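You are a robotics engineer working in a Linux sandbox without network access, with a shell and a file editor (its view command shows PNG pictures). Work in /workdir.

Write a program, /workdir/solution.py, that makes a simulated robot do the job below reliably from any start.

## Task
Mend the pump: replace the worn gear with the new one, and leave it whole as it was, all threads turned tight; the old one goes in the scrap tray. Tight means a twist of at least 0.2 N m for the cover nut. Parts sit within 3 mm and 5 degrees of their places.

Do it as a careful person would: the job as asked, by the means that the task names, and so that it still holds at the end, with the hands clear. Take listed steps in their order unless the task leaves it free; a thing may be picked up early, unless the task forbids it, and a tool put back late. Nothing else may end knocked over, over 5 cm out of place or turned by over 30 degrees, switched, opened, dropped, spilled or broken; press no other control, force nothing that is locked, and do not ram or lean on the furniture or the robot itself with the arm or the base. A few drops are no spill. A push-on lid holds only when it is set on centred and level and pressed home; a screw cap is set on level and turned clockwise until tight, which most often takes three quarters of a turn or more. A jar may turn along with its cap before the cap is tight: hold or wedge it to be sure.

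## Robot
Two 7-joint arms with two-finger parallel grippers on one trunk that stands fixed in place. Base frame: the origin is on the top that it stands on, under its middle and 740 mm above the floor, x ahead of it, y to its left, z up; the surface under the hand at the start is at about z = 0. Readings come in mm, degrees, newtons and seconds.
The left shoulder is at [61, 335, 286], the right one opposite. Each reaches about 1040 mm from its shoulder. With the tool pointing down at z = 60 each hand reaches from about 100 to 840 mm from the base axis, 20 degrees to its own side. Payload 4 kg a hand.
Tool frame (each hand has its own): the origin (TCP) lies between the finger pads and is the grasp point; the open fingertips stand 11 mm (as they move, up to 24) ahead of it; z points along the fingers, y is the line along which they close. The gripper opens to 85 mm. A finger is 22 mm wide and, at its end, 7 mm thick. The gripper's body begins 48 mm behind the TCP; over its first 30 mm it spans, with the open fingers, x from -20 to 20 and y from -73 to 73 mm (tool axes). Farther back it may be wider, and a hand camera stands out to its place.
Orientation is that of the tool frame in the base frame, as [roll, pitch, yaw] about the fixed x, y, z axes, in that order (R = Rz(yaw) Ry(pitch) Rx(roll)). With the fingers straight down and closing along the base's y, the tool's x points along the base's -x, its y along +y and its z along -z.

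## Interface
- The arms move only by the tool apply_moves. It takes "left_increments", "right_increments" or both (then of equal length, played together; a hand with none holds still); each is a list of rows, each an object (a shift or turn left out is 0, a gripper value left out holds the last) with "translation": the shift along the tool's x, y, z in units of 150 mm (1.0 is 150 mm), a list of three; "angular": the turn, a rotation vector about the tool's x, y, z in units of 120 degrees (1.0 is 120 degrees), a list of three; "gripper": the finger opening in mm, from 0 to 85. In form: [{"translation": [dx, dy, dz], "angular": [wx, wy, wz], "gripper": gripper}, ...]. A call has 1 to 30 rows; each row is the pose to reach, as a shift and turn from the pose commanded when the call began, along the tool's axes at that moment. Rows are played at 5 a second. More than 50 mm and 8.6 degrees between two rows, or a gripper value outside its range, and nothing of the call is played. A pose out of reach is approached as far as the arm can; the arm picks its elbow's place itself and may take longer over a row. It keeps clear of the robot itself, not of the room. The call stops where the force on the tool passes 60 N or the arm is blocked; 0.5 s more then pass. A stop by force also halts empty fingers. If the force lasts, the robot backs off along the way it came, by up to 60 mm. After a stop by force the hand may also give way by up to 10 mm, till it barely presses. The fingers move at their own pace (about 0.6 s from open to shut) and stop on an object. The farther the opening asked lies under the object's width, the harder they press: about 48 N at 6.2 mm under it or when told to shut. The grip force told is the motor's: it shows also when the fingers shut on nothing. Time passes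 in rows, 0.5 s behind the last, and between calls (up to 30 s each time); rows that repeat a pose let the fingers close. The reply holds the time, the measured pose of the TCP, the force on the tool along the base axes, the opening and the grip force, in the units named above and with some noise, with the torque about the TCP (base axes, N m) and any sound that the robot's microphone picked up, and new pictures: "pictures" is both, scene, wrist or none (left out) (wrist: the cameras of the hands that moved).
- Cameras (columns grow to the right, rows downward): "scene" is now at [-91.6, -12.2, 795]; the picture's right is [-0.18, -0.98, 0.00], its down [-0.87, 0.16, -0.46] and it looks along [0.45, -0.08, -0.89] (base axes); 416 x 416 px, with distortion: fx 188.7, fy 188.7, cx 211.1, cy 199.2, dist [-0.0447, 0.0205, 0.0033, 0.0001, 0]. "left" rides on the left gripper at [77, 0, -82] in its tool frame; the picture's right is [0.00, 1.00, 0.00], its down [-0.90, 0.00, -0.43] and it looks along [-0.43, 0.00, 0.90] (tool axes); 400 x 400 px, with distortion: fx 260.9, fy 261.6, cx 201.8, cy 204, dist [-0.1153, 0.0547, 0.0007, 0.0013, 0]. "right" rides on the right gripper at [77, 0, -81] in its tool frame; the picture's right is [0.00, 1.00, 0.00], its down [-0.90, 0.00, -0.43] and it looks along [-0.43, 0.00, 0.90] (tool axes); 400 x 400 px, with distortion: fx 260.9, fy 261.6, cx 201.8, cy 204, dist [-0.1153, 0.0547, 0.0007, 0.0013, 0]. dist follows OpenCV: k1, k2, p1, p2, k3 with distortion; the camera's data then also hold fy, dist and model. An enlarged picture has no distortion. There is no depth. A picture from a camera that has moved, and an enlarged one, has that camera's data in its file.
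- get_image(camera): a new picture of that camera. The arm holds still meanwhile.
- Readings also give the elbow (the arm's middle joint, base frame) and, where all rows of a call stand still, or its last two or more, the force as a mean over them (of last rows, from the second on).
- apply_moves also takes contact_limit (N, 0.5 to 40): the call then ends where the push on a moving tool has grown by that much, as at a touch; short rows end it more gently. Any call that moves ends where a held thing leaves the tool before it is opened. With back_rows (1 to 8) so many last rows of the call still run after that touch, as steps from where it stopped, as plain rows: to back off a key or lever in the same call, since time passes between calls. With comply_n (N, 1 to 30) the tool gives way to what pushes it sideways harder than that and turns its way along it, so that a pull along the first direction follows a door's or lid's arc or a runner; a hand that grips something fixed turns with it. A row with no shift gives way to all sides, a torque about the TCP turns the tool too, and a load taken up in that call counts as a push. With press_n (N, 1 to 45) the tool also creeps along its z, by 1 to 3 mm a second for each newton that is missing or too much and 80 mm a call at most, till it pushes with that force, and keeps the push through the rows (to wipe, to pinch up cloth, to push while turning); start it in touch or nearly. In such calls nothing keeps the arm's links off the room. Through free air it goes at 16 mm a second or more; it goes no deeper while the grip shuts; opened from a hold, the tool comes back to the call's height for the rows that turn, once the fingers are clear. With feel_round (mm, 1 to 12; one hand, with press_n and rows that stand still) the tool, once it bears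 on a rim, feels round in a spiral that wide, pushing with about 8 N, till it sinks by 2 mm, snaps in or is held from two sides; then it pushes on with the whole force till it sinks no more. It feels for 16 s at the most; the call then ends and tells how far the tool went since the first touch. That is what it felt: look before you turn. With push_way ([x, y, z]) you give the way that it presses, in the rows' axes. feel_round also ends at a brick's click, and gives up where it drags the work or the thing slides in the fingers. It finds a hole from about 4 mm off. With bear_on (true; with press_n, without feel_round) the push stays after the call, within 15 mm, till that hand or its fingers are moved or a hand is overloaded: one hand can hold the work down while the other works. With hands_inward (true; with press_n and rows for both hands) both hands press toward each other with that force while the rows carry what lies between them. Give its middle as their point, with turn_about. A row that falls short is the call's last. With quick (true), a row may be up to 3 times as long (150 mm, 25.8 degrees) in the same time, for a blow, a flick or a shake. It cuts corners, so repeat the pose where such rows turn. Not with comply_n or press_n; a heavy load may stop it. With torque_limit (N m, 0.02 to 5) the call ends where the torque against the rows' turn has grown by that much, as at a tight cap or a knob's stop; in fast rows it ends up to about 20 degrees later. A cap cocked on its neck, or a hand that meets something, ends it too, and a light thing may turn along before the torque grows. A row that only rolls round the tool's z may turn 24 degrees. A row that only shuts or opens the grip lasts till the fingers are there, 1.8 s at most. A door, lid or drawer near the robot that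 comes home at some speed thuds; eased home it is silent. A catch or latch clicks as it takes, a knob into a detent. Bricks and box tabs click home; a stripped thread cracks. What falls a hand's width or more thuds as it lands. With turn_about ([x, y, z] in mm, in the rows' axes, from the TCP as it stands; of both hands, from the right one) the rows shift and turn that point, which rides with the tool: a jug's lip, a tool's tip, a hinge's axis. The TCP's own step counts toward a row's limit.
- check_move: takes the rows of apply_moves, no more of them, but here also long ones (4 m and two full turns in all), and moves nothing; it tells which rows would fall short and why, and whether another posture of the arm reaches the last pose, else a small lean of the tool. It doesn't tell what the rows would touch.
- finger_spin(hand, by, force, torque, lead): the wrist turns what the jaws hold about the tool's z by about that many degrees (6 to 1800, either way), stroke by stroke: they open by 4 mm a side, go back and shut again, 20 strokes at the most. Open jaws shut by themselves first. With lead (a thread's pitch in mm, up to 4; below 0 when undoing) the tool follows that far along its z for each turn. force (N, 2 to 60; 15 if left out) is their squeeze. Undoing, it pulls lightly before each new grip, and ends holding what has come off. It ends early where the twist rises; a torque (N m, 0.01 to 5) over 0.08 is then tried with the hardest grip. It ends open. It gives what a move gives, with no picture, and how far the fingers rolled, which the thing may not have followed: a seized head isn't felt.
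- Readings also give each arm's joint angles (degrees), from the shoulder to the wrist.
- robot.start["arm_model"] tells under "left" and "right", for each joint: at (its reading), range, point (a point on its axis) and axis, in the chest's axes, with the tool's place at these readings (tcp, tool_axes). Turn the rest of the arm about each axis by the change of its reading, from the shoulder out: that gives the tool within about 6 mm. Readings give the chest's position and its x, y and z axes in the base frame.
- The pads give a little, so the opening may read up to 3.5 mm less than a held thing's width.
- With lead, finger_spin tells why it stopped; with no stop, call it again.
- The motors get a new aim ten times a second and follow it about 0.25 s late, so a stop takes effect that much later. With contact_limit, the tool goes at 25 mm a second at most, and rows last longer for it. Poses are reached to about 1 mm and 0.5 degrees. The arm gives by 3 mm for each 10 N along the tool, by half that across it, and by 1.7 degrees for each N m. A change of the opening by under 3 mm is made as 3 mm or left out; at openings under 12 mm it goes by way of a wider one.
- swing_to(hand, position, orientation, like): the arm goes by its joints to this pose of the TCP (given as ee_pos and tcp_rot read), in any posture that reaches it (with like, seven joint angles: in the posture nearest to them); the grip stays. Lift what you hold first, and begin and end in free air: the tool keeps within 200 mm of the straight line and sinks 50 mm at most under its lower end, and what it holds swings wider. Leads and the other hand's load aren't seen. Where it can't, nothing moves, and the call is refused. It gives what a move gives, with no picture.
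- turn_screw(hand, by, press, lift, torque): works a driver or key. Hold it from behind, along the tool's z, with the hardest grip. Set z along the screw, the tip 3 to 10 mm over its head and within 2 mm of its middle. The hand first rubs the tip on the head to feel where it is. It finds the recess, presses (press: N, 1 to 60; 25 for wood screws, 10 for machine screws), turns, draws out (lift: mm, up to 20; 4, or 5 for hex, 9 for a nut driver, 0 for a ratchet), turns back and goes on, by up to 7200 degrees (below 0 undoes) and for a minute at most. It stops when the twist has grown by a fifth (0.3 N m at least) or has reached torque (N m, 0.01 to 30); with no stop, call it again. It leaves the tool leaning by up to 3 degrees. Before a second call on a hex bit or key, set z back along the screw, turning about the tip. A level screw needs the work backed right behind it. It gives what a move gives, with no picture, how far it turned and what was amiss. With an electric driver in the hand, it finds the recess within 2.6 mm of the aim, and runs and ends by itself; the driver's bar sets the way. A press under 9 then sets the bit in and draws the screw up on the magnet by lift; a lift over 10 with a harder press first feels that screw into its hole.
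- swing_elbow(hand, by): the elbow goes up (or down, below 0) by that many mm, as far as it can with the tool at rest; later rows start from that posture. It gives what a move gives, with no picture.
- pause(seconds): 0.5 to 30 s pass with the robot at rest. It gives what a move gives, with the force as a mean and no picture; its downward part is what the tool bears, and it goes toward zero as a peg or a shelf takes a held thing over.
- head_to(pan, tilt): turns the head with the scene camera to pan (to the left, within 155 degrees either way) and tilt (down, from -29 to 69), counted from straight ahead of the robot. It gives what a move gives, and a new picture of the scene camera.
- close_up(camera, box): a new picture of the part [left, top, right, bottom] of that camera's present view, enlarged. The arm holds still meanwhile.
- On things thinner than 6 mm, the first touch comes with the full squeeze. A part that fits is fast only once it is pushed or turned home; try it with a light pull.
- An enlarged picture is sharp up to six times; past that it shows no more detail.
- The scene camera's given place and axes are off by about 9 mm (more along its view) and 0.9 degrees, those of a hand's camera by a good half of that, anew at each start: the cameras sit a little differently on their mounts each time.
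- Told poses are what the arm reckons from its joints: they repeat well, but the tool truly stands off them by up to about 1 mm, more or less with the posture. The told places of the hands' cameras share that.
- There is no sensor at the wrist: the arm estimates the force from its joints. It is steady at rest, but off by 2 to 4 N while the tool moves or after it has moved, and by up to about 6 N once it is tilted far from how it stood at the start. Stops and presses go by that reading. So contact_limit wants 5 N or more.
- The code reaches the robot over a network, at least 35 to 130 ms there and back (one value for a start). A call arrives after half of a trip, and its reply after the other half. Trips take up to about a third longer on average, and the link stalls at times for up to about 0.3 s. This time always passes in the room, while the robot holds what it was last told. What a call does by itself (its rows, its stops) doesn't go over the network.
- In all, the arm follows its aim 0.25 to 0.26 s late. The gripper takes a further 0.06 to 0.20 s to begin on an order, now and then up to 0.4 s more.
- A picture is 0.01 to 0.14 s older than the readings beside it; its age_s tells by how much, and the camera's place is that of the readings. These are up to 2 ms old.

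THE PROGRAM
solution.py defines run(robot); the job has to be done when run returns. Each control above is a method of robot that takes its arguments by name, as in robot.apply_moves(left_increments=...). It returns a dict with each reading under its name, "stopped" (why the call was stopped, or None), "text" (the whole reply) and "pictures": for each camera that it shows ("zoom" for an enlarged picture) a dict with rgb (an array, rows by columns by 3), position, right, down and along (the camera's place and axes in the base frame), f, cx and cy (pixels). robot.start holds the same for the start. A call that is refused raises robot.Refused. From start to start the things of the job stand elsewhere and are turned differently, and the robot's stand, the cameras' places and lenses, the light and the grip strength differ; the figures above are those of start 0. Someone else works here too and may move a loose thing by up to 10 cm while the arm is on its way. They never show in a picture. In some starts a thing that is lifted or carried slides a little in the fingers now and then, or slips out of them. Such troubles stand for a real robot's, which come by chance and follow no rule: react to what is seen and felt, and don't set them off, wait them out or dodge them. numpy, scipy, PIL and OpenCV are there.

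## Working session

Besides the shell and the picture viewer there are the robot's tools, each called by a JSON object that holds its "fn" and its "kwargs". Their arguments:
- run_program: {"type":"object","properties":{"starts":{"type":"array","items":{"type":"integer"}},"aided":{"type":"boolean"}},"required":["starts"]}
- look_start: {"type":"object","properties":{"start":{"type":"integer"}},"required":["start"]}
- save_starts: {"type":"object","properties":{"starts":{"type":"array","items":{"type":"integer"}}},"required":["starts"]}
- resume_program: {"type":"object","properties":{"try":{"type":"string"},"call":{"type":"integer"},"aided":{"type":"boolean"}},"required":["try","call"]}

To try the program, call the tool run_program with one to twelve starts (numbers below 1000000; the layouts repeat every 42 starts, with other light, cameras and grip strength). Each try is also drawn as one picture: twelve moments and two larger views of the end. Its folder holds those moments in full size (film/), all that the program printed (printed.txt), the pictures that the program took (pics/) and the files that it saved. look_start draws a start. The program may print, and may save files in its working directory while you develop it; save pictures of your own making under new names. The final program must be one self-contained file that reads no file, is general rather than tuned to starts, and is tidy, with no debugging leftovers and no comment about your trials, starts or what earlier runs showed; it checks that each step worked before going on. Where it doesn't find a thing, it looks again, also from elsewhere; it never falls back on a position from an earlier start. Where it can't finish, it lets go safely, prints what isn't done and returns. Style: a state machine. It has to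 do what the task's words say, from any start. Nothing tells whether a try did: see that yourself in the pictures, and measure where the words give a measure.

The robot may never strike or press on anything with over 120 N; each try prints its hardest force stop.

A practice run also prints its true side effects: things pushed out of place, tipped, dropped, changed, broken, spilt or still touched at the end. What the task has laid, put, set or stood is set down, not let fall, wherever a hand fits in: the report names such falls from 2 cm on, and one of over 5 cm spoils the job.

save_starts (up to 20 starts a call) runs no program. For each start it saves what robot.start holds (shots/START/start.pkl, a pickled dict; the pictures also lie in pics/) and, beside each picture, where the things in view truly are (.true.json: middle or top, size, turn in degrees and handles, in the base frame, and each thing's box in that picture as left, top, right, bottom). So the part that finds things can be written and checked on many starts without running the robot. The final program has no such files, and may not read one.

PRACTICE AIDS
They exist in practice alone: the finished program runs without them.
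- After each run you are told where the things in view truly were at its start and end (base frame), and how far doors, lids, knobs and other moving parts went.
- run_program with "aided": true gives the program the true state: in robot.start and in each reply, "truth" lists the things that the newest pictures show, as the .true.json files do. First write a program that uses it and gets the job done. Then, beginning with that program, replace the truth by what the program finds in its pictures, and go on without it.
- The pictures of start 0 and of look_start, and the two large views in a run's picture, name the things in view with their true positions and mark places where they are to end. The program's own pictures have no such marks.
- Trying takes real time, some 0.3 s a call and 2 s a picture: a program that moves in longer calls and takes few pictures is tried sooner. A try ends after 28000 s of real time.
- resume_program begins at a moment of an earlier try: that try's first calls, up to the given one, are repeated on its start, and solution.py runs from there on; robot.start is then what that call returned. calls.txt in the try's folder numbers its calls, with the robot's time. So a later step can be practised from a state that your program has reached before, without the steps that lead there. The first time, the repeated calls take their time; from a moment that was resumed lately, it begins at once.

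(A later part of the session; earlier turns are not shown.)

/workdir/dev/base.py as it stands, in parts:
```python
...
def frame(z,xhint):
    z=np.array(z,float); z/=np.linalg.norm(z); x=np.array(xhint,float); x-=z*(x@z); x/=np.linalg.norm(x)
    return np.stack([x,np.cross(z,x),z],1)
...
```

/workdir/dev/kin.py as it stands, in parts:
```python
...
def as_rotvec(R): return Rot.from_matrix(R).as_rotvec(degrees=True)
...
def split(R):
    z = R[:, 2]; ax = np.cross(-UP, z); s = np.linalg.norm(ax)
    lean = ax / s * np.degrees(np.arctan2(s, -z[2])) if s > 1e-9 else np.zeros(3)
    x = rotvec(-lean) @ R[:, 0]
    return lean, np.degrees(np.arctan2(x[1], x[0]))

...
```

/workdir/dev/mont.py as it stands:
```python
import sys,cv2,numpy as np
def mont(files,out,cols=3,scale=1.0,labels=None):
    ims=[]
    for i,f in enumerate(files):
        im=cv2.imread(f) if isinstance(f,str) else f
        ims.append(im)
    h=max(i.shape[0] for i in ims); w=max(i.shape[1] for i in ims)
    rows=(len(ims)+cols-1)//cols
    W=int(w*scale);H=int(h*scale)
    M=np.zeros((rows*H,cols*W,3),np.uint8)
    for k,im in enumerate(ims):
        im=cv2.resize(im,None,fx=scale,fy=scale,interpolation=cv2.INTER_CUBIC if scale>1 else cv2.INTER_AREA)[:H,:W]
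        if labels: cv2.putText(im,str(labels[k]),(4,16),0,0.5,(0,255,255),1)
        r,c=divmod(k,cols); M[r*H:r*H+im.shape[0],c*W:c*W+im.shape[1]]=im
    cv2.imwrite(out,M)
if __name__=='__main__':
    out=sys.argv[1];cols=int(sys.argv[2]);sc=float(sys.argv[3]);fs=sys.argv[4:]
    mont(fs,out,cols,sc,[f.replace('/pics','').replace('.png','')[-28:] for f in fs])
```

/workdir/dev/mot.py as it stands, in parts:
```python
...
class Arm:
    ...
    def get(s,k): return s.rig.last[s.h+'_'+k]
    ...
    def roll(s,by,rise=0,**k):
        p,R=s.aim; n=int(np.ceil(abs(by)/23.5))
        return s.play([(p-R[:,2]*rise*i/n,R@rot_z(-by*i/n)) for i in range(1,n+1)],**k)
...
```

View /workdir/dev/m.png

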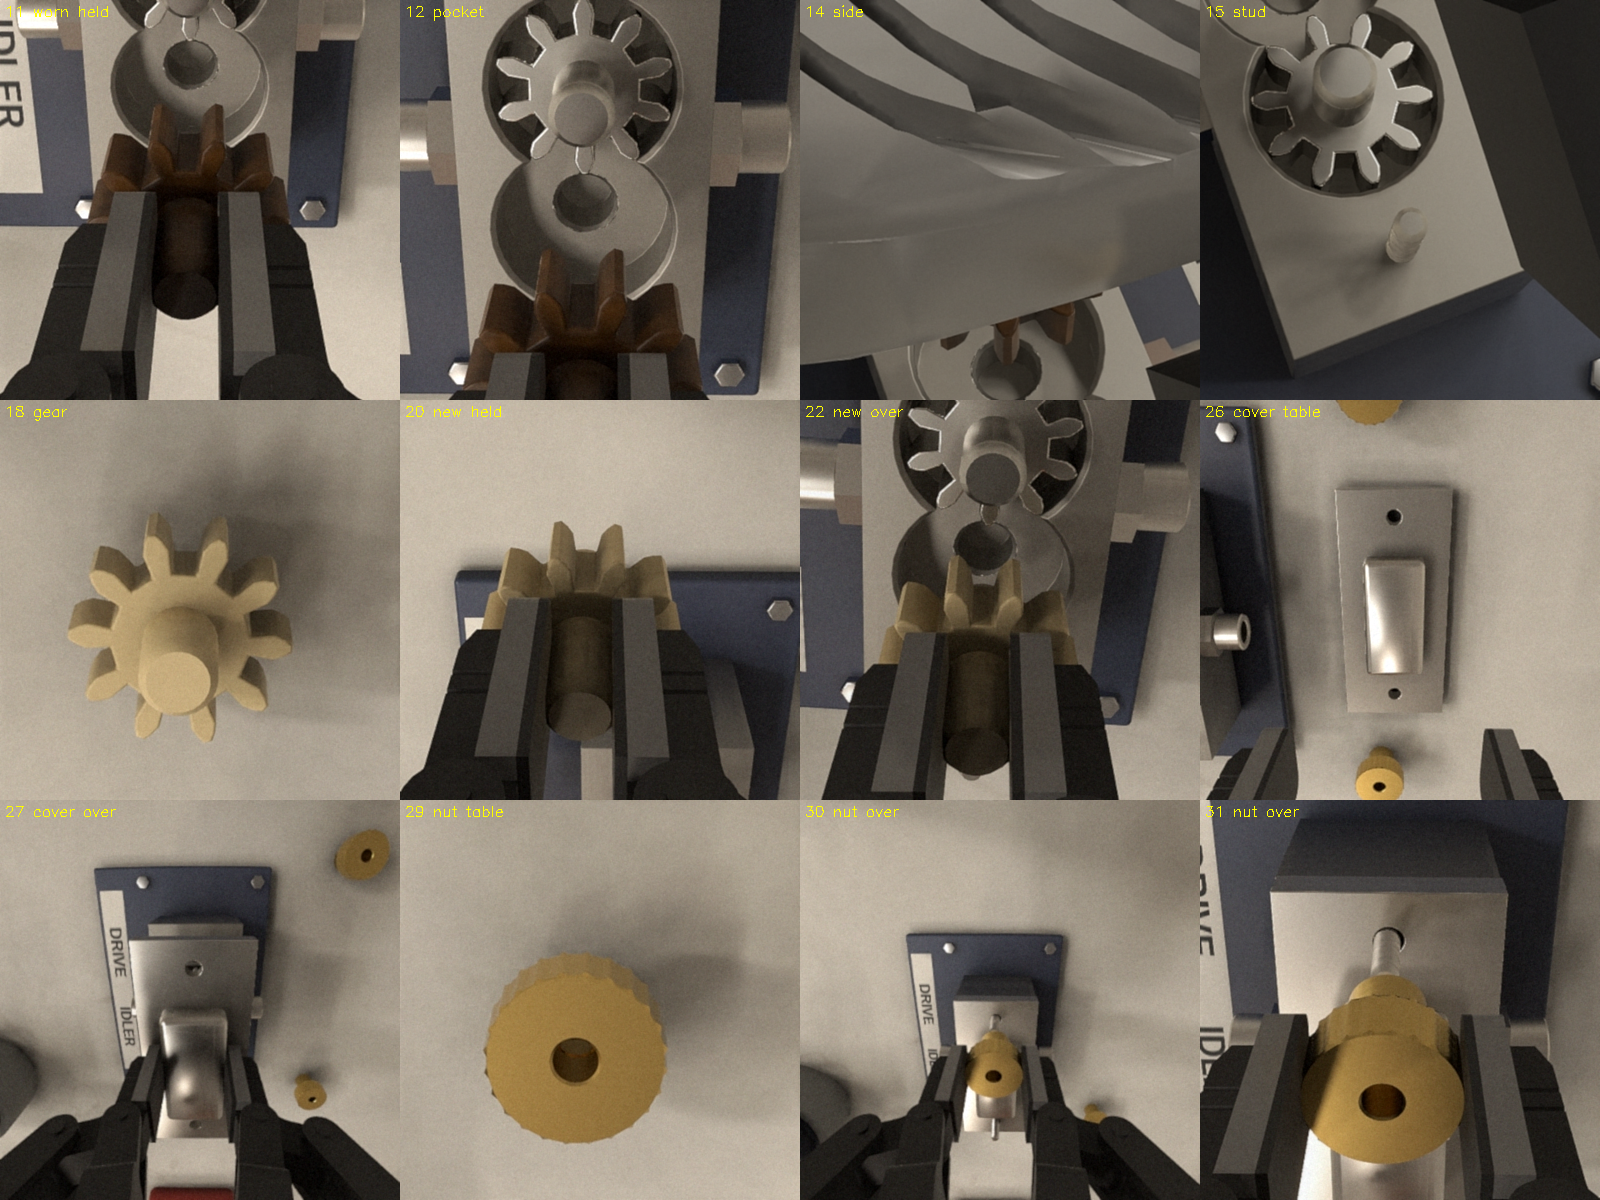

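```bash
mkdir -p /workdir/src; cd /workdir; cat > src/a_geom.py <<'E'
import itertools

import cv2
import numpy as np
from scipy.spatial.transform import Rotation

# ---------------------------------------------------------------------------
# Geometry. Lengths are in mm, angles in degrees; a pose is a 4 x 4 matrix.
# ---------------------------------------------------------------------------

UP = np.array([0.0, 0.0, 1.0])


def norm(v):
    return float(np.linalg.norm(v))


def wrap(angle, period=360.0):
    return (angle + period / 2) % period - period / 2


def bearing(v):
    return float(np.degrees(np.arctan2(v[1], v[0])))


def angle_between(a, b):
    return float(np.degrees(np.arctan2(norm(np.cross(a, b)), np.dot(a, b))))


def shift(x=0.0, y=0.0, z=0.0):
    pose = np.eye(4)
    pose[:3, 3] = x, y, z
    return pose


def turn(x=0.0, y=0.0, z=0.0):
    """The pose that turns by a rotation vector."""
    pose = np.eye(4)
    pose[:3, :3] = cv2.Rodrigues(np.radians([x, y, z]))[0]
    return pose


def turn_of(pose):
    return Rotation.from_matrix(pose[:3, :3]).as_rotvec(degrees=True)


def turn_onto(a, b):
    """The least turn that brings direction a onto direction b."""
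    axis = np.cross(a, b)
    if norm(axis) < 1e-9:
        axis = np.array([1.0, 0.0, 0.0])
    return turn(*(axis / norm(axis) * angle_between(a, b)))


def inverse(pose):
    return np.linalg.inv(pose)


def place(pose, points):
    return np.asarray(points, float) @ pose[:3, :3].T + pose[:3, 3]


def spot(pose):
    return pose[:3, 3].copy()


def yaw_of(pose):
    return bearing(pose[:3, 0])


def tilt_of(pose):
    return angle_between(pose[:3, 2], UP)


def flat_pose(x, y, yaw, z=0.0):
    return shift(x, y, z) @ turn(z=yaw)


def circle(radius, x=0.0, y=0.0, corners=24):
    angles = np.arange(corners) * 2 * np.pi / corners
    return np.c_[x + radius * np.cos(angles), y + radius * np.sin(angles)]


def rectangle(x0, x1, y0, y1):
    return np.array([[x0, y0], [x1, y0], [x1, y1], [x0, y1]], float)


def at_height(points, z):
    return np.c_[points, np.full(len(points), float(z))]


class Solid:
    """A convex prism, kept as its corners and as the planes that bound it."""

    def __init__(self, corners, normals, offsets):
        self.corners, self.normals, self.offsets = corners, normals, offsets

    @classmethod
    def prism(cls, outline, z0, z1):
        sides = np.roll(outline, -1, 0) - outline
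        normals = np.c_[sides[:, 1], -sides[:, 0]] / np.linalg.norm(sides, axis=1)[:, None]
        return cls(np.r_[at_height(outline, z0), at_height(outline, z1)],
                   np.r_[at_height(normals, 0), [UP, -UP]],
                   np.r_[(normals * outline).sum(1), z1, -z0])

    def moved(self, pose):
        normals = self.normals @ pose[:3, :3].T
        return Solid(place(pose, self.corners), normals, self.offsets + normals @ pose[:3, 3])

    def distance(self, points):
        """How far each point lies outside at the least; below 0 inside."""
        return (points @ self.normals.T - self.offsets).max(-1)

    def hides(self, points, eye, skin=0.15):
        """Which points cannot be seen from the eye."""
        height = points @ self.normals.T - self.offsets + skin
        slope = (eye - points) @ self.normals.T
        slope[np.abs(slope) < 1e-9] = 1e-9
        crossing = -height / slope
        enter = np.where(slope < 0, crossing, 0).max(1).clip(0)
        leave = np.where(slope > 0, crossing, 1).min(1).clip(None, 1)
        return enter < leave


class Shape:
    """A thing's solid parts and the edges by which it is known in a picture."""

    def __init__(self, spacing):
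        self.spacing = spacing
        self.solids, self.barrels = [], []
        self.points, self.tangents = np.zeros((0, 3)), np.zeros((0, 3))

    def edge(self, a, b):
        a, b = np.asarray(a, float), np.asarray(b, float)
        count = max(1, round(norm(b - a) / self.spacing))
        steps = (np.arange(count)[:, None] + 0.5) / count
        self.points = np.r_[self.points, a + (b - a) * steps]
        self.tangents = np.r_[self.tangents, np.tile((b - a) / norm(b - a), (count, 1))]

    def outline(self, corners, z):
        for a, b in zip(corners, np.roll(corners, -1, 0)):
            self.edge([*a, z], [*b, z])

    def ring(self, radius, z, x=0.0, y=0.0):
        count = max(10, round(2 * np.pi * radius / self.spacing))
        unit = circle(1.0, corners=count)
        self.points = np.r_[self.points, at_height(unit * radius + [x, y], z)]
        self.tangents = np.r_[self.tangents, at_height(unit[:, ::-1] * [-1, 1], 0)]

    def block(self, corners, z0, z1, edges=()):
        self.solids.append(Solid.prism(corners, z0, z1))
        for z in edges:
            self.outline(corners, z)

    def cylinder(self, radius, z0, z1, x=0.0, y=0.0, edges=()):
        self.solids.append(Solid.prism(circle(radius, x, y), z0, z1))
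        if edges:
            self.barrels.append((np.array([x, y]), radius, z0, z1))
        for z in edges:
            self.ring(radius, z, x, y)

    def add(self, other, pose):
        """Adds another shape that stands upright at a pose."""
        self.solids += other.solids_at(pose)
        self.points = np.r_[self.points, place(pose, other.points)]
        self.tangents = np.r_[self.tangents, other.tangents @ pose[:3, :3].T]
        self.barrels += [(place(pose, [*middle, 0])[:2], radius, z0 + pose[2, 3], z1 + pose[2, 3])
                         for middle, radius, z0, z1 in other.barrels]
        return self

    def solids_at(self, pose):
        return [solid.moved(pose) for solid in self.solids]

    def corners_at(self, pose):
        return place(pose, np.concatenate([solid.corners for solid in self.solids]))

    def seen_edges(self, pose, eye, others=()):
        """Edge points and their tangents, in the shape's frame, that an eye can see."""
        own_eye = place(inverse(pose), eye)
        points, tangents = [self.points], [self.tangents]
        for middle, radius, z0, z1 in self.barrels:
            way = own_eye[:2] - middle
            if norm(way) > 1.5 * radius:
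                spread = np.degrees(np.arccos(radius / norm(way)))
                for angle in np.radians(bearing(way) + np.array([spread, -spread])):
                    side = middle + radius * np.array([np.cos(angle), np.sin(angle)])
                    for z in np.arange(z0 + 1, z1 - 0.5, self.spacing):
                        points.append([[*side, z]])
                        tangents.append([UP])
        points, tangents = np.concatenate(points), np.concatenate(tangents)
        seen = np.ones(len(points), bool)
        for solid in self.solids:
            seen &= ~solid.hides(points, own_eye)
        for solid in others:
            seen &= ~solid.hides(place(pose, points), eye, skin=-0.7)
        return points[seen], tangents[seen]
E
cat > src/c_view.py <<'E'


# ---------------------------------------------------------------------------
# Pictures
# ---------------------------------------------------------------------------

def told_pose(picture):
    """The camera's pose as the robot tells it: x right, y down, z along the view."""
    pose = shift(*picture["position"])
    axes = np.stack([picture["right"], picture["down"], picture["along"]], 1)
    pose[:3, :3] = Rotation.from_matrix(axes).as_matrix()
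    return pose


class Lens:
    def __init__(self, picture):
        self.focal = np.array([picture["f"], picture.get("fy", picture["f"])], float)
        self.centre = np.array([picture["cx"], picture["cy"]], float)
        self.dist = np.array(picture.get("dist", np.zeros(5)), float)
        self.size = np.array(picture["rgb"].shape[1::-1])

    def project(self, points):
        """Pixels of points given in the camera's frame."""
        depth = np.maximum(points[..., 2], 1.0)
        x, y = points[..., 0] / depth, points[..., 1] / depth
        if self.dist.any():
            k1, k2, p1, p2, k3 = self.dist
            r2 = np.minimum(x * x + y * y, 4.0)
            gain = 1 + r2 * (k1 + r2 * (k2 + r2 * k3))
            x, y = (x * gain + 2 * p1 * x * y + p2 * (r2 + 2 * x * x),
                    y * gain + 2 * p2 * x * y + p1 * (r2 + 2 * y * y))
        return np.stack([x, y], -1) * self.focal + self.centre

    def ray(self, pixel):
        way = np.r_[(pixel - self.centre) / self.focal, 1.0]
        for _ in range(8):
            way[:2] += (pixel - self.project(way * 100)) / self.focal
        return way / norm(way)

    def shows(self, pixels, margin=2):
        return ((pixels >= margin) & (pixels <= self.size - 1 - margin)).all(-1)


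def sample(image, pixels):
    """The image's values at these pixels; 0 outside."""
    flat = np.asarray(pixels, np.float32).reshape(-1, 2)
    count, width = len(flat), 1024
    grid = np.r_[flat, np.zeros((-count % width or width, 2), np.float32)].reshape(-1, width, 2)
    values = cv2.remap(image, grid, None, cv2.INTER_LINEAR, borderMode=cv2.BORDER_CONSTANT)
    values = values.reshape(grid.size // 2, *image.shape[2:])[:count]
    return values.reshape(pixels.shape[:-1] + image.shape[2:])


def ramp(values, low, high):
    return np.clip((values - low) / (high - low), 0, 1).astype(np.float32)


def log_colours(rgb, blur):
    """Brightness, yellowness and redness; the last two do not change in a shadow."""
    logs = np.log(cv2.GaussianBlur(rgb.astype(np.float32), (0, 0), blur) + 8)
    red, green, blue = np.moveaxis(logs, 2, 0)
    return np.dstack([(red + green + blue) / 3, (red + green) / 2 - blue, red - green])


class View:
    """A picture with its camera's pose. Colours are counted from the table's."""

    def __init__(self, picture, correction, table_colour, hand=()):
        self.rgb = picture["rgb"]
        self.lens = Lens(picture)
        self.told = told_pose(picture)
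        self.hand = list(hand)
        self.correct(correction)
        self.colours = log_colours(self.rgb, 1.0) - np.float32(table_colour)
        self.light, self.yellow, self.red = (np.ascontiguousarray(self.colours[..., i]) for i in range(3))

    def correct(self, correction):
        self.pose = self.told @ correction
        self.into_camera = inverse(self.pose)
        self.eye = spot(self.pose)

    def project(self, points):
        return self.lens.project(place(self.into_camera, points))

    def ray(self, pixel):
        return self.pose[:3, :3] @ self.lens.ray(np.asarray(pixel, float))

    def on_level(self, pixel, z):
        way = self.ray(pixel)
        return self.eye + way * (z - self.eye[2]) / min(way[2], -1e-3)

    def pixels_per_mm(self, point):
        return self.lens.focal[0] / max(place(self.into_camera, point)[2], 1.0)

    def silhouette(self, solids):
        mask = np.zeros(self.light.shape, np.uint8)
        for solid in solids:
            pixels = np.clip(self.project(solid.corners), -2000, 2000)
            hull = cv2.convexHull(np.round(pixels * 16).astype(np.int32))
            cv2.fillConvexPoly(mask, hull, 1, shift=4)
        return mask

    def crossings(self, points, tangents):
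        """For edge points: their pixels, and the direction across each edge."""
        pixels = self.project(points)
        along = self.project(points + 0.5 * tangents) - pixels
        along /= np.linalg.norm(along, axis=-1, keepdims=True) + 1e-9
        return pixels, along[..., ::-1] * [-1, 1]

    def contrast(self, pixels, across, step=1.0):
        """How much the colour changes across an edge at these pixels."""
        change = sample(self.colours, pixels + step * across) - sample(self.colours, pixels - step * across)
        return np.sqrt((change ** 2 * [1.0, 1.5, 1.5]).sum(-1))

    def nearest_edges(self, pixels, across, reach):
        """The offset to the likeliest edge across each pixel, and its strength from 0 to 1."""
        offsets = np.arange(-np.ceil(reach) - 1, np.ceil(reach) + 1.1, 0.5)
        line = pixels[:, None] + across[:, None] * offsets[:, None]
        along = across[:, None, ::-1] * [1.0, -1.0]
        profile = sum(self.contrast(line + k * along, across[:, None]) for k in (-1.5, 0, 1.5)) / 3
        profile *= self.lens.shows(line)
        middle, before, after = profile[:, 1:-1], profile[:, :-2], profile[:, 2:]
        strength = ramp(middle, 0.015, np.inf) + (1 - np.exp(-np.maximum(middle - 0.015, 0) / 0.08))
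        peaks = (middle >= before) & (middle > after)
        merit = peaks * strength * (1 + middle) * np.exp(-0.5 * (offsets[1:-1] / (0.6 * reach)) ** 2)
        best = (np.arange(len(pixels)), merit.argmax(1))
        bend = before[best] - 2 * middle[best] + after[best]
        fine = 0.25 * (before[best] - after[best]) / np.minimum(bend, -1e-6)
        return offsets[1:-1][best[1]] + fine.clip(-0.5, 0.5), strength[best] * peaks[best]


def fit_edges(shape, views, pose_for, start, spread, reaches, others=()):
    """Adjusts numbers till the shape's edges lie on edges of the pictures.

    pose_for(numbers, view) gives the shape's pose; spread is how far each number may be
    expected to lie from its start; reaches is how far edges are sought, in mm, round by round.
    Returns the numbers and the share of the visible edges that was found.
    """
    start, spread = np.array(start, float), np.array(spread, float)
    numbers, share = start.copy(), 0.0
    for reach in reaches:
        slopes, misses, weights, found = [], [], [], []
        for view in views:
            pose = pose_for(numbers, view)
            points, tangents = shape.seen_edges(pose, view.eye, [*view.hand, *others])
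            pixels, across = view.crossings(place(pose, points), tangents @ pose[:3, :3].T)
            inside = view.lens.shows(pixels, 4)
            if inside.sum() < 8:
                continue
            points, pixels, across = points[inside], pixels[inside], across[inside]
            reach_px = max(2.0, reach * view.pixels_per_mm(place(pose, points).mean(0)))
            miss, strength = view.nearest_edges(pixels, across, reach_px)
            slope = [((view.project(place(pose_for(numbers + 0.01 * step, view), points)) - pixels)
                      * across).sum(1) / 0.01 for step in np.eye(len(numbers))]
            slopes.append(np.stack(slope, 1) / reach_px)
            misses.append(miss / reach_px)
            weights.append(strength)
            found.append(ramp(strength, 0.1, 0.4) * (np.abs(miss) < 0.6 * reach_px))
        if not slopes:
            return numbers, 0.0
        slopes, misses, weights = np.concatenate(slopes), np.concatenate(misses), np.concatenate(weights)
        step = np.zeros(len(numbers))
        for width in (1.0, 0.5, 0.25, 0.25):
            trust = weights / (1 + ((misses - slopes @ step) / width) ** 2) ** 2
            step = np.linalg.solve((slopes.T * trust) @ slopes + np.diag(spread ** -2.0),
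                                   (slopes.T * trust) @ misses + (start - numbers) / spread ** 2)
        numbers += step
        share = float(np.concatenate(found).mean())
    return numbers, share


def nudge(numbers):
    """The pose for three shifts and three turns."""
    return shift(*numbers[:3]) @ turn(*numbers[3:6])
E
sed -i 's/strength = ramp(middle, 0.015, np.inf) + (1 - np.exp(-np.maximum(middle - 0.015, 0) \/ 0.08))/strength = 1 - np.exp(-np.maximum(middle - 0.015, 0) \/ 0.08)/' src/c_view.py
cat > dev/lib.py <<'E'
import glob,pickle,sys,json
sys.path.insert(0,'/workdir/dev')
from mont import mont
for f in sorted(glob.glob('/workdir/src/*.py')):
    exec(compile(open(f).read(),f,'exec'))
np.set_printoptions(precision=2,suppress=True,linewidth=170)
def draw(view,shape,pose,scale=2,img=None,col=(0,255,0),others=(),gain=1.0):
    if img is None: img=cv2.resize(np.clip(view.rgb[...,::-1]*gain,0,255).astype(np.uint8),None,fx=scale,fy=scale,interpolation=cv2.INTER_CUBIC)
    p,t=shape.seen_edges(pose,view.eye,[*view.hand,*others])
    for u in (view.project(place(pose,p))+0.5)*scale-0.5:
        if abs(u).max()<5000: cv2.circle(img,tuple(int(v) for v in np.round(u*16)),14,col,-1,cv2.LINE_AA,4)
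    return img
def rectify(view,pose,x0,x1,y0,y1,z,res):
    xs=np.arange(x0,x1,res); ys=np.arange(y1,y0,-res); X,Y=np.meshgrid(xs,ys)
    P=place(pose,np.dstack([X,Y,np.full_like(X,z,dtype=float)]))
    return sample(np.ascontiguousarray(view.rgb[...,::-1]),view.project(P))
def tool_of(l):
    T=np.eye(4); T[:3,3]=l[2][0]; T[:3,:3]=l[2][1]; return T
E
cat > dev/m1.py <<'E'
exec(open('dev/lib.py').read())
L=pickle.load(open('runs/013_start0/log.pkl','rb'))
P=flat_pose(213,90,-90)
def model(d):
    s=Shape(2.0)
    hl,y0,y1,zp,ll,l0,l1,bx,by0,by1,rp=d
    s.block(rectangle(-hl,hl,y0,y1),0,zp,[zp]); s.outline(rectangle(-ll,ll,l0,l1),zp)
    s.block(rectangle(-bx,bx,by0,by1),zp,51,[51])
    for x in(-15.5,15.5):
        c=circle(rp,x,0,60); c=c[c[:,0]*np.sign(x)>1]
        for a,b in zip(c[:-1],c[1:]):
            if norm(a-b)<3: s.edge([*a,51],[*b,51])
    return s
d=[88.5,-71,47,8,74.5,-68,-52,58,-26,26,20.3]
V=[View(L[i][1],np.eye(4),[0,0,0]) for i in (1,3,5,7)]
s=model(d)
pf=lambda n,v: v.told@inverse(nudge(n[:6]))@inverse(v.told)@P@flat_pose(*n[6:9])
n,sh=fit_edges(s,V,pf,np.zeros(9),[6,6,6,.7,.7,.7,3,3,1],[10,8,6,5,4,3,2,1.5,1,1])
print(n,sh)
for v in V: v.correct(nudge(n[:6]))
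P=P@flat_pose(*n[6:9])
mont([draw(v,s,P) for v in V],'dev/m.png',2,1.0)
pickle.dump((nudge(n[:6]),P),open('dev/cal0.pkl','wb'))
E
python3 dev/m1.py
```

```text
[ 6.9  -1.9   3.55  0.43 -0.79  0.06  0.83  0.91 -0.32] 0.6476408243179321
```

View /workdir/dev/m.png

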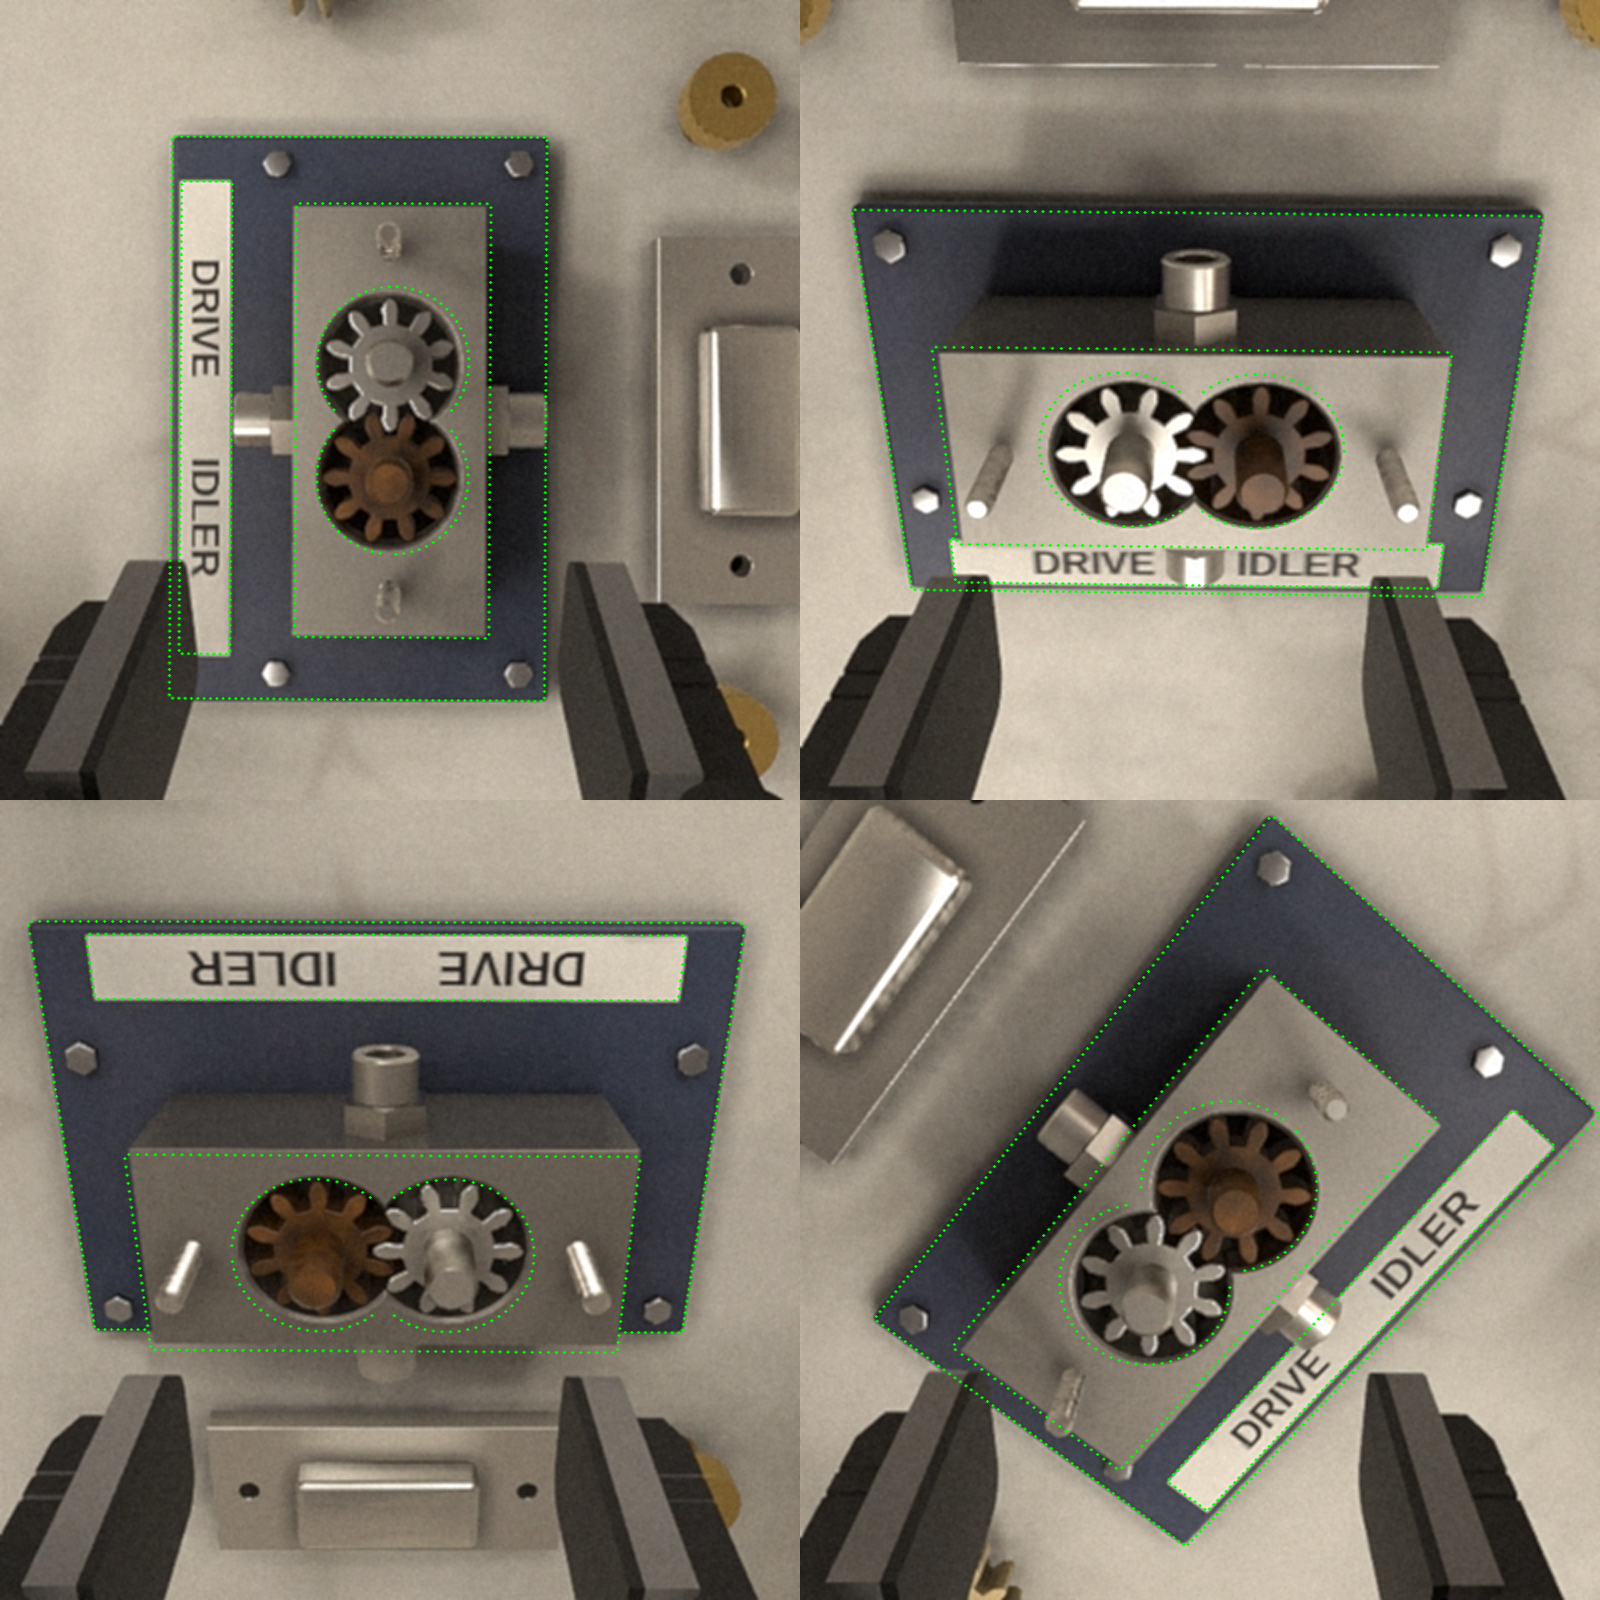

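```bash
cd /workdir; cat >> dev/lib.py <<'E'
def fit_dims(items,start,spread,reaches):
    """items: list of (view, f) with f(numbers)->(shape,pose)"""
    start=np.array(start,float); spread=np.array(spread,float); n=start.copy()
    for reach in reaches:
        S=[];M=[];W=[]
        for view,f in items:
            s,pose=f(n); pts,tan=s.seen_edges(pose,view.eye,view.hand)
            px,ac=view.crossings(place(pose,pts),tan@pose[:3,:3].T); ins=view.lens.shows(px,4)
            ppm=view.pixels_per_mm(place(pose,pts).mean(0)); rp=max(2.0,reach*ppm)
            miss,st=view.nearest_edges(px,ac,rp); cols=[]
            for e in np.eye(len(n)):
                for h in(1e-4,-1e-4,1e-6):
                    s2,p2=f(n+h*e)
                    if s2 is s: q=pts
                    else: q=s2.seen_edges(p2,view.eye,view.hand)[0] if (len(s2.points)!=len(s.points) or not np.array_equal(s2.points,s.points) or str(s2.barrels)!=str(s.barrels)) else pts
                    if len(q)==len(pts): break
                cols.append(((view.project(place(p2,q))-px)*ac).sum(1)/h if len(q)==len(pts) else 0*miss)
            S.append(np.stack(cols,1)/rp);M.append(miss/rp);W.append(st*ins)
        S,M,W=map(np.concatenate,(S,M,W)); step=np.zeros(len(n))
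        for w in(1,.5,.25,.25):
            t=W/(1+((M-S@step)/w)**2)**2
            H=(S.T*t)@S+np.diag(spread**-2.); step=np.linalg.solve(H,(S.T*t)@M+(start-n)/spread**2)
        n+=step
    return n
E
cat > dev/m2.py <<'E'
exec(open('dev/lib.py').read())
L=pickle.load(open('runs/013_start0/log.pkl','rb')); L2=pickle.load(open('runs/012_start0/log.pkl','rb'))
P=flat_pose(213,90,-90)
names='hl y0 y1 zp ll l0 l1 zh rp gx zs zt rs bx by'.split()
import functools
@functools.lru_cache(200)
def model(d):
    s=Shape(2.0)
    hl,y0,y1,zp,ll,l0,l1,zh,rp,gx,zs,zt,rs,bx,by=d
    s.block(rectangle(-hl,hl,y0,y1),0,zp,[0,zp]); s.outline(rectangle(-ll,ll,l0,l1),zp)
    s.block(rectangle(-bx,bx,-by,by),zp,zh,[zh])
    for x in(-gx,gx):
        c=circle(rp,x,0,48); keep=circle(19,np.sign(x)*15.5,0,48)[:,0]*np.sign(x)>1
        for a,b,k in zip(c,np.roll(c,-1,0),keep&np.roll(keep,-1)):
            if k: s.edge([*a,zh],[*b,zh])
        s.cylinder(6,zh,zt-1,x,0,[zt-1])
    for x in(-46,46):
        s.cylinder(3,zh,zs-1,x,0,[]); s.barrels.append((np.array([x,0]),3,zh,zs-1)); s.ring(rs,zs,x,0)
    return s
d=[88.5,-71,47,8,74.5,-68,-52,51,19,15.5,76,68.5,2.2,58,26]
cam0=[6.9,-1.9,3.55,.43,-.79,.06]
V=[View(p,nudge(cam0),[0,0,0]) for p in [L[i][1] for i in (1,3,5,7)]+[L2[11][1],L2[13][1]]]
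nd=len(d)
def mk(i,v):
    def f(n):
        return model(tuple(n[:nd])), v.pose@inverse(v.told@nudge(n[nd:nd+6]))@shift(*n[nd+6+3*i:nd+9+3*i])@P
    return f
it=[(v,mk(i,v)) for i,v in enumerate(V)]
n=fit_dims(it,np.r_[d,cam0,np.zeros(18)],np.r_[[3]*7,0.3,1,1,4,1,.5,.1,.1,6,6,6,.7,.7,.7,[.4]*18],[3,3,2,2,1.5,1,1,.7,.7])
print(dict(zip(names,n[:nd].round(2).tolist()))); print(n[nd:nd+6]); print(n[nd+6:].reshape(-1,3))
mont([draw(v,*f(n)) for v,f in it[1::2]+it[4:5]],'dev/m.png',2,0.8)
pickle.dump(nudge(n[nd:nd+6]),open('dev/cal0.pkl','wb'))
E
time python3 dev/m2.py
```

```text
{'hl': 88.95, 'y0': -69.33, 'y1': 49.22, 'zp': 8.69, 'll': 75.3, 'l0': -67.17, 'l1': -50.65, 'zh': 50.8, 'rp': 18.52, 'gx': 15.23, 'zs': 75.93, 'zt': 68.65, 'rs': 2.06, 'bx': 58.01, 'by': 26.06}
[ 3.87 -2.2   1.6   0.37 -0.15 -0.08]
[[-0.19 -0.93  0.28]
 [-0.14 -0.86 -0.17]
 [-0.63 -0.77 -0.32]
 [-0.24 -0.72  0.07]
 [-0.32 -0.19 -0.08]
 [-0.21  0.02 -0.18]]
real	0m3.595s
user	0m4.524s
sys	0m0.161s
```

View /workdir/dev/m.png

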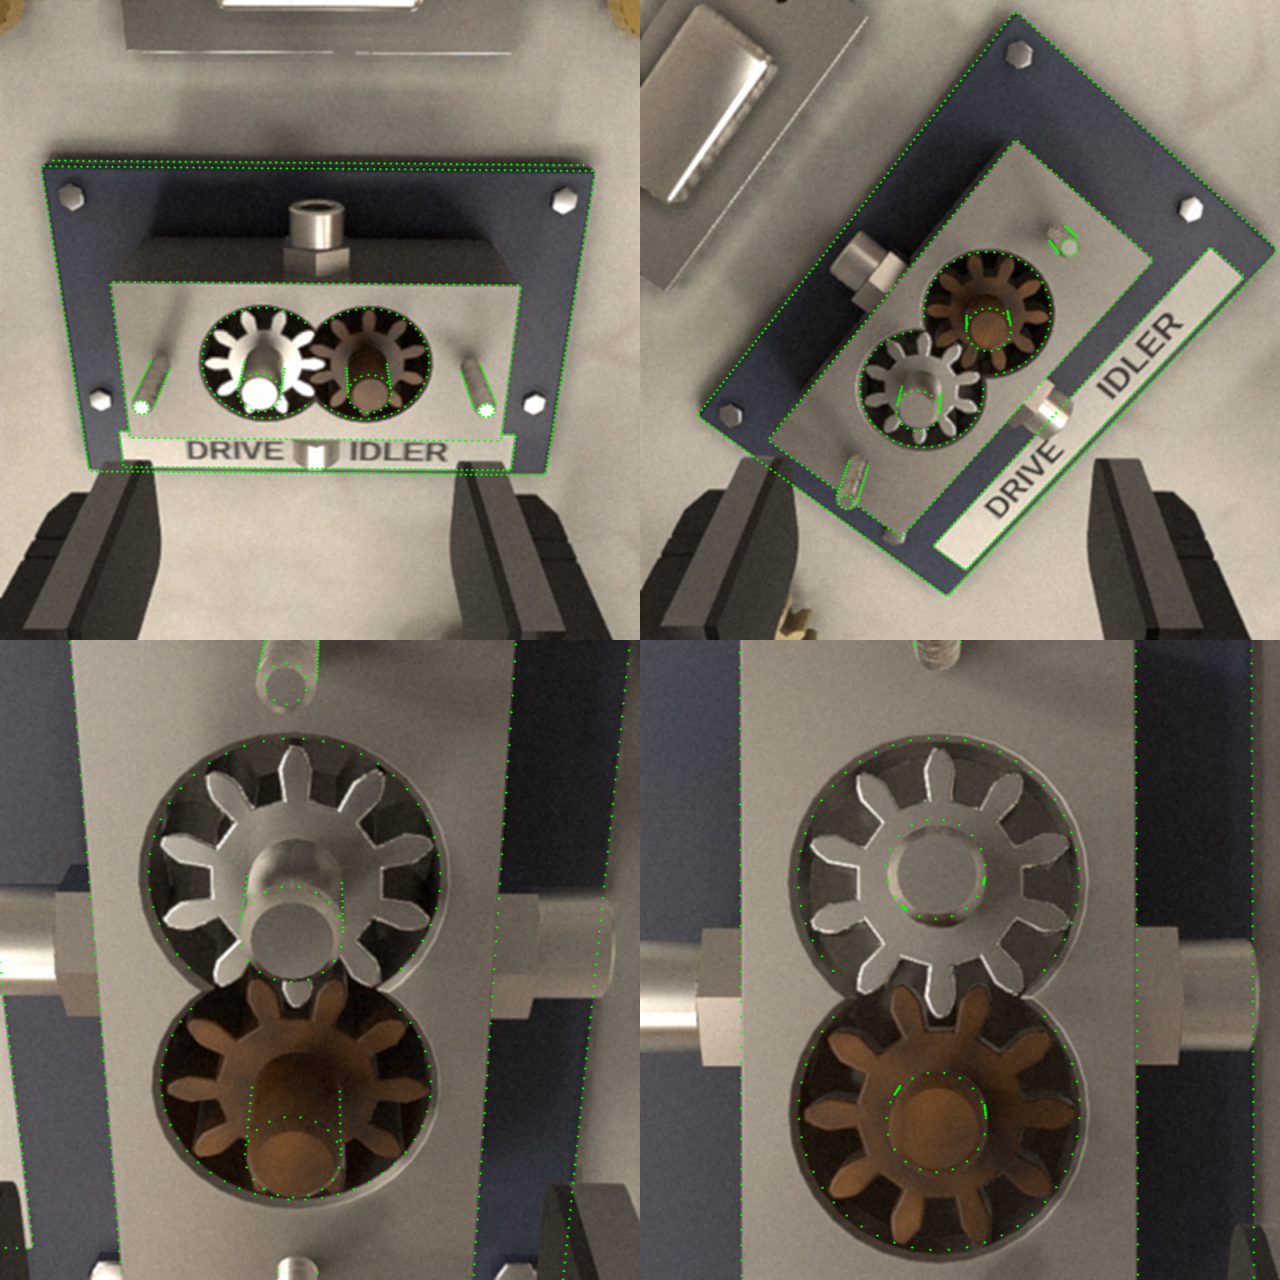

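```bash
cd /workdir; python3 - <<'E'
s=open('src/c_view.py').read()
s=s.replace('''        self.colours = log_colours(self.rgb, 1.0) - np.float32(table_colour)
        self.light, self.yellow, self.red = (np.ascontiguousarray(self.colours[..., i]) for i in range(3))
''','''        self.smooth = cv2.GaussianBlur(self.rgb.astype(np.float32), (0, 0), 0.8)
        self.level = cv2.GaussianBlur(self.smooth.mean(2), (0, 0), 6) + 30
        self.light, self.yellow, self.red = cv2.split(log_colours(self.rgb, 1.0) - np.float32(table_colour))
''')
s=s.replace('''        change = sample(self.colours, pixels + step * across) - sample(self.colours, pixels - step * across)
        return np.sqrt((change ** 2 * [1.0, 1.5, 1.5]).sum(-1))
''','''        change = sample(self.smooth, pixels + step * across) - sample(self.smooth, pixels - step * across)
        grey = change.mean(-1, keepdims=True)
        size = np.sqrt((grey ** 2).sum(-1) + 1.5 * ((change - grey) ** 2).sum(-1))
        return size / np.maximum(sample(self.level, pixels), 30) * self.lens.shows(pixels)
''')
s=s.replace("        profile *= self.lens.shows(line)\n","")
open('src/c_view.py','w').write(s)
E
python3 dev/m2.py
cat > dev/m3.py <<'E'
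exec(open('dev/lib.py').read())
import functools
L=pickle.load(open('runs/013_start0/log.pkl','rb')); L2=pickle.load(open('runs/012_start0/log.pkl','rb'))
cam=pickle.load(open('dev/cal0.pkl','rb'))
V=lambda l:View(l[1],cam,[0,0,0])
out=[]
@functools.lru_cache(200)
def gear(d):
    R,r0,rm,w0,wm,wt,z0,z1,rs,zt=d
    s=Shape(1.5)
    s.cylinder(rs,0,z0,edges=[1]); s.cylinder(r0,z0,z1); s.cylinder(rs,z1,zt-1,edges=[zt-1]); s.ring(rs-1,zt)
    t=np.array([[r0-.3,-w0],[rm,-wm],[R,-wt],[R,wt],[rm,wm],[r0-.3,w0]])
    for k in range(10):
        Q=turn(z=36*k)[:2,:2]; c=t@Q.T; s.block(c,z0,z1)
        nx=(t@turn(z=36*k+36)[:2,:2].T)[0]
        for z in(z0,z1):
            cc=np.r_[c,[nx]]
            for a,b in zip(cc[:-1],cc[1:]): s.edge([*a,z],[*b,z])
        for i in(2,3): s.edge([*c[i],z0],[*c[i],z1])
    return s
d=[17.8,10.7,14.5,1.5,2.1,.6,11.5,25,6,43]
def pic(f):
    j=json.load(open(f+'.json')); j['rgb']=cv2.imread(f+'.png')[...,::-1].copy(); return j
v1=V(L[18]); v2=V(L2[11]); v3=V(L2[13])
it=[(v1,lambda n:(gear(tuple(n[:10])),flat_pose(189+n[10],233+n[11],177+n[12]))),
    (v2,lambda n:(gear(tuple(n[:10])),flat_pose(213+n[13],105.3+n[14],-90,25.6))),(v3,lambda n:(gear(tuple(n[:10])),flat_pose(213+n[15],105.3+n[16],-90,25.6)))]
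n=fit_dims(it,d+[0]*7,[1]*6+[3,3,.3,.3]+[1,1,2,1,1,1,1],[2,2,1.5,1,1,.7,.5,.5]); print(n)
out+=[draw(v,*f(n)) for v,f in it[:2]]
@functools.lru_cache(200)
def nut(d):
    R,zh,rn,rh,zt=d
    s=Shape(1.5); s.cylinder(rn,0,zh,edges=[0]); s.cylinder(R,zh,zt,edges=[zh,zt]); s.ring(rh,zt); return s
d=[13.3,16,7,3.3,27]
it=[(V(L[29]),lambda n:(nut(tuple(n[:5])),flat_pose(314+n[5],186+n[6],0))),(V(L[31]),lambda n:(nut(tuple(n[:5])),flat_pose(213.6+n[7],136+n[8],0,86.5+n[9]))),
 (V(L2[1]),lambda n:(nut(tuple(n[:5])),flat_pose(213+n[10],136+n[11],0,59.8))),(V(L2[1]),lambda n:(nut(tuple(n[:5])),flat_pose(213+n[10],44+n[11],0,59.8)))]
n=fit_dims(it,d+[0]*7,[1,3,1,1,.3]+[1]*7,[2,2,1.5,1,1,.7,.5,.5]); print(n)
out+=[draw(v,*f(n)) for v,f in it[1:2]]
@functools.lru_cache(200)
def cover(d):
    z1,bx,by,rh,zt=d
    s=Shape(2); s.block(rectangle(-58,58,-26,26),0,z1,[0,z1]); s.block(rectangle(-bx,bx,-by,by),z1,zt-2,[z1,zt-2])
    for x in(-46,46): s.ring(rh,z1,x)
    return s
d=[9,29,14,3.5,22]
it=[(V(L[26]),lambda n:(cover(tuple(n[:5])),flat_pose(323+n[5],90+n[6],-90+n[7]))),(V(L2[7]),lambda n:(cover(tuple(n[:5])),flat_pose(213+n[8],90+n[9],-90,50.8)))]
n=fit_dims(it,d+[0]*5,[1,3,1,1,.3]+[1]*5,[2,2,1.5,1,1,.7,.5,.5]); print(n)
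out+=[draw(v,*f(n)) for v,f in it]
# fingers
def pads(gap,tip):
    s=Shape(2)
    s.block(rectangle(-11,11,gap/2,gap/2+7),tip-37.5,tip,[tip-37.5,tip]); s.block(rectangle(-11,11,-gap/2-7,-gap/2),tip-37.5,tip,[tip-37.5,tip])
    for y in(gap/2,gap/2+7):
        for sg in(1,-1):
            for x in(11,-11): s.edge([x,sg*y,tip-37.5],[x,sg*y,tip])
    return s
for l in (L[3],L[31],L[20],L2[7],L[0],L[4],L[16],L[27]):
    v=V(l); T=tool_of(l); print(l[0],l[3],'cam in tool',spot(inverse(T)@v.pose),end=' ')
    f=lambda n:(pads(n[0],n[1]),T@shift(n[2],n[3]))
    n=fit_dims([(v,f)],[l[3],24 if l[3]<30 else 21,0,0],[3,5,.3,2],[5,4,3,2,1,1,.7]); print(n)
    if l is L[31]: out.append(draw(v,*f(n),gain=1.5))
mont(out,'dev/m.png',3,0.7)
E
time python3 dev/m3.py
```

```text
{'hl': 89.44, 'y0': -69.69, 'y1': 49.59, 'zp': 7.96, 'll': 75.42, 'l0': -67.45, 'l1': -51.07, 'zh': 50.88, 'rp': 19.56, 'gx': 15.22, 'zs': 75.85, 'zt': 67.9, 'rs': 1.97, 'bx': 57.99, 'by': 26.03}
[ 3.98 -2.37  1.18  0.39 -0.17 -0.08]
[[-0.19 -0.72  0.17]
 [ 0.03 -0.88 -0.11]
 [-0.54 -0.8  -0.21]
 [-0.19 -0.85 -0.01]
 [-0.36 -0.43 -0.12]
 [-0.21 -0.08 -0.13]]
[17.92 11.32 15.1   1.59  2.1   0.69 11.96 25.38  5.96 43.01 -0.8  -0.64 -0.27 -0.09 -0.72  0.09  0.14]
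[13.09 16.57  7.29  3.42 26.93 -0.46 -0.15  0.16  0.15 -0.02 -0.25  0.16]
[ 9.15 29.18 13.94  3.2  21.94 -0.39 -0.45  0.14 -0.07  0.01]
cal 49.5 cam in tool [ 78.6    4.88 -78.75] [50.33 21.66 -0.03  0.96]
nut over 26.9 cam in tool [ 78.13   3.97 -78.95] [25.79 24.04 -0.02  0.22]
new held 12.1 cam in tool [ 77.88   3.95 -78.58] [11.74 24.51 -0.01 -0.73]
cover 50.3 cam in tool [ 77.74   4.2  -78.83] [50.79 21.08 -0.04  0.36]
cal 49.5 cam in tool [ 77.45   4.26 -78.9 ] [49.76 20.6  -0.04  0.22]
cal 49.5 cam in tool [ 78.64   3.36 -78.82] [50.42 21.62 -0.04 -0.6 ]
tray 12.1 cam in tool [ 78.62   4.48 -78.61] [12.18 25.45 -0.01 -0.31]
cover over 28.1 cam in tool [ 77.68   3.96 -78.79] [28.1  23.62 -0.03  0.12]
real	0m2.222s
user	0m2.373s
sys	0m0.064s
```

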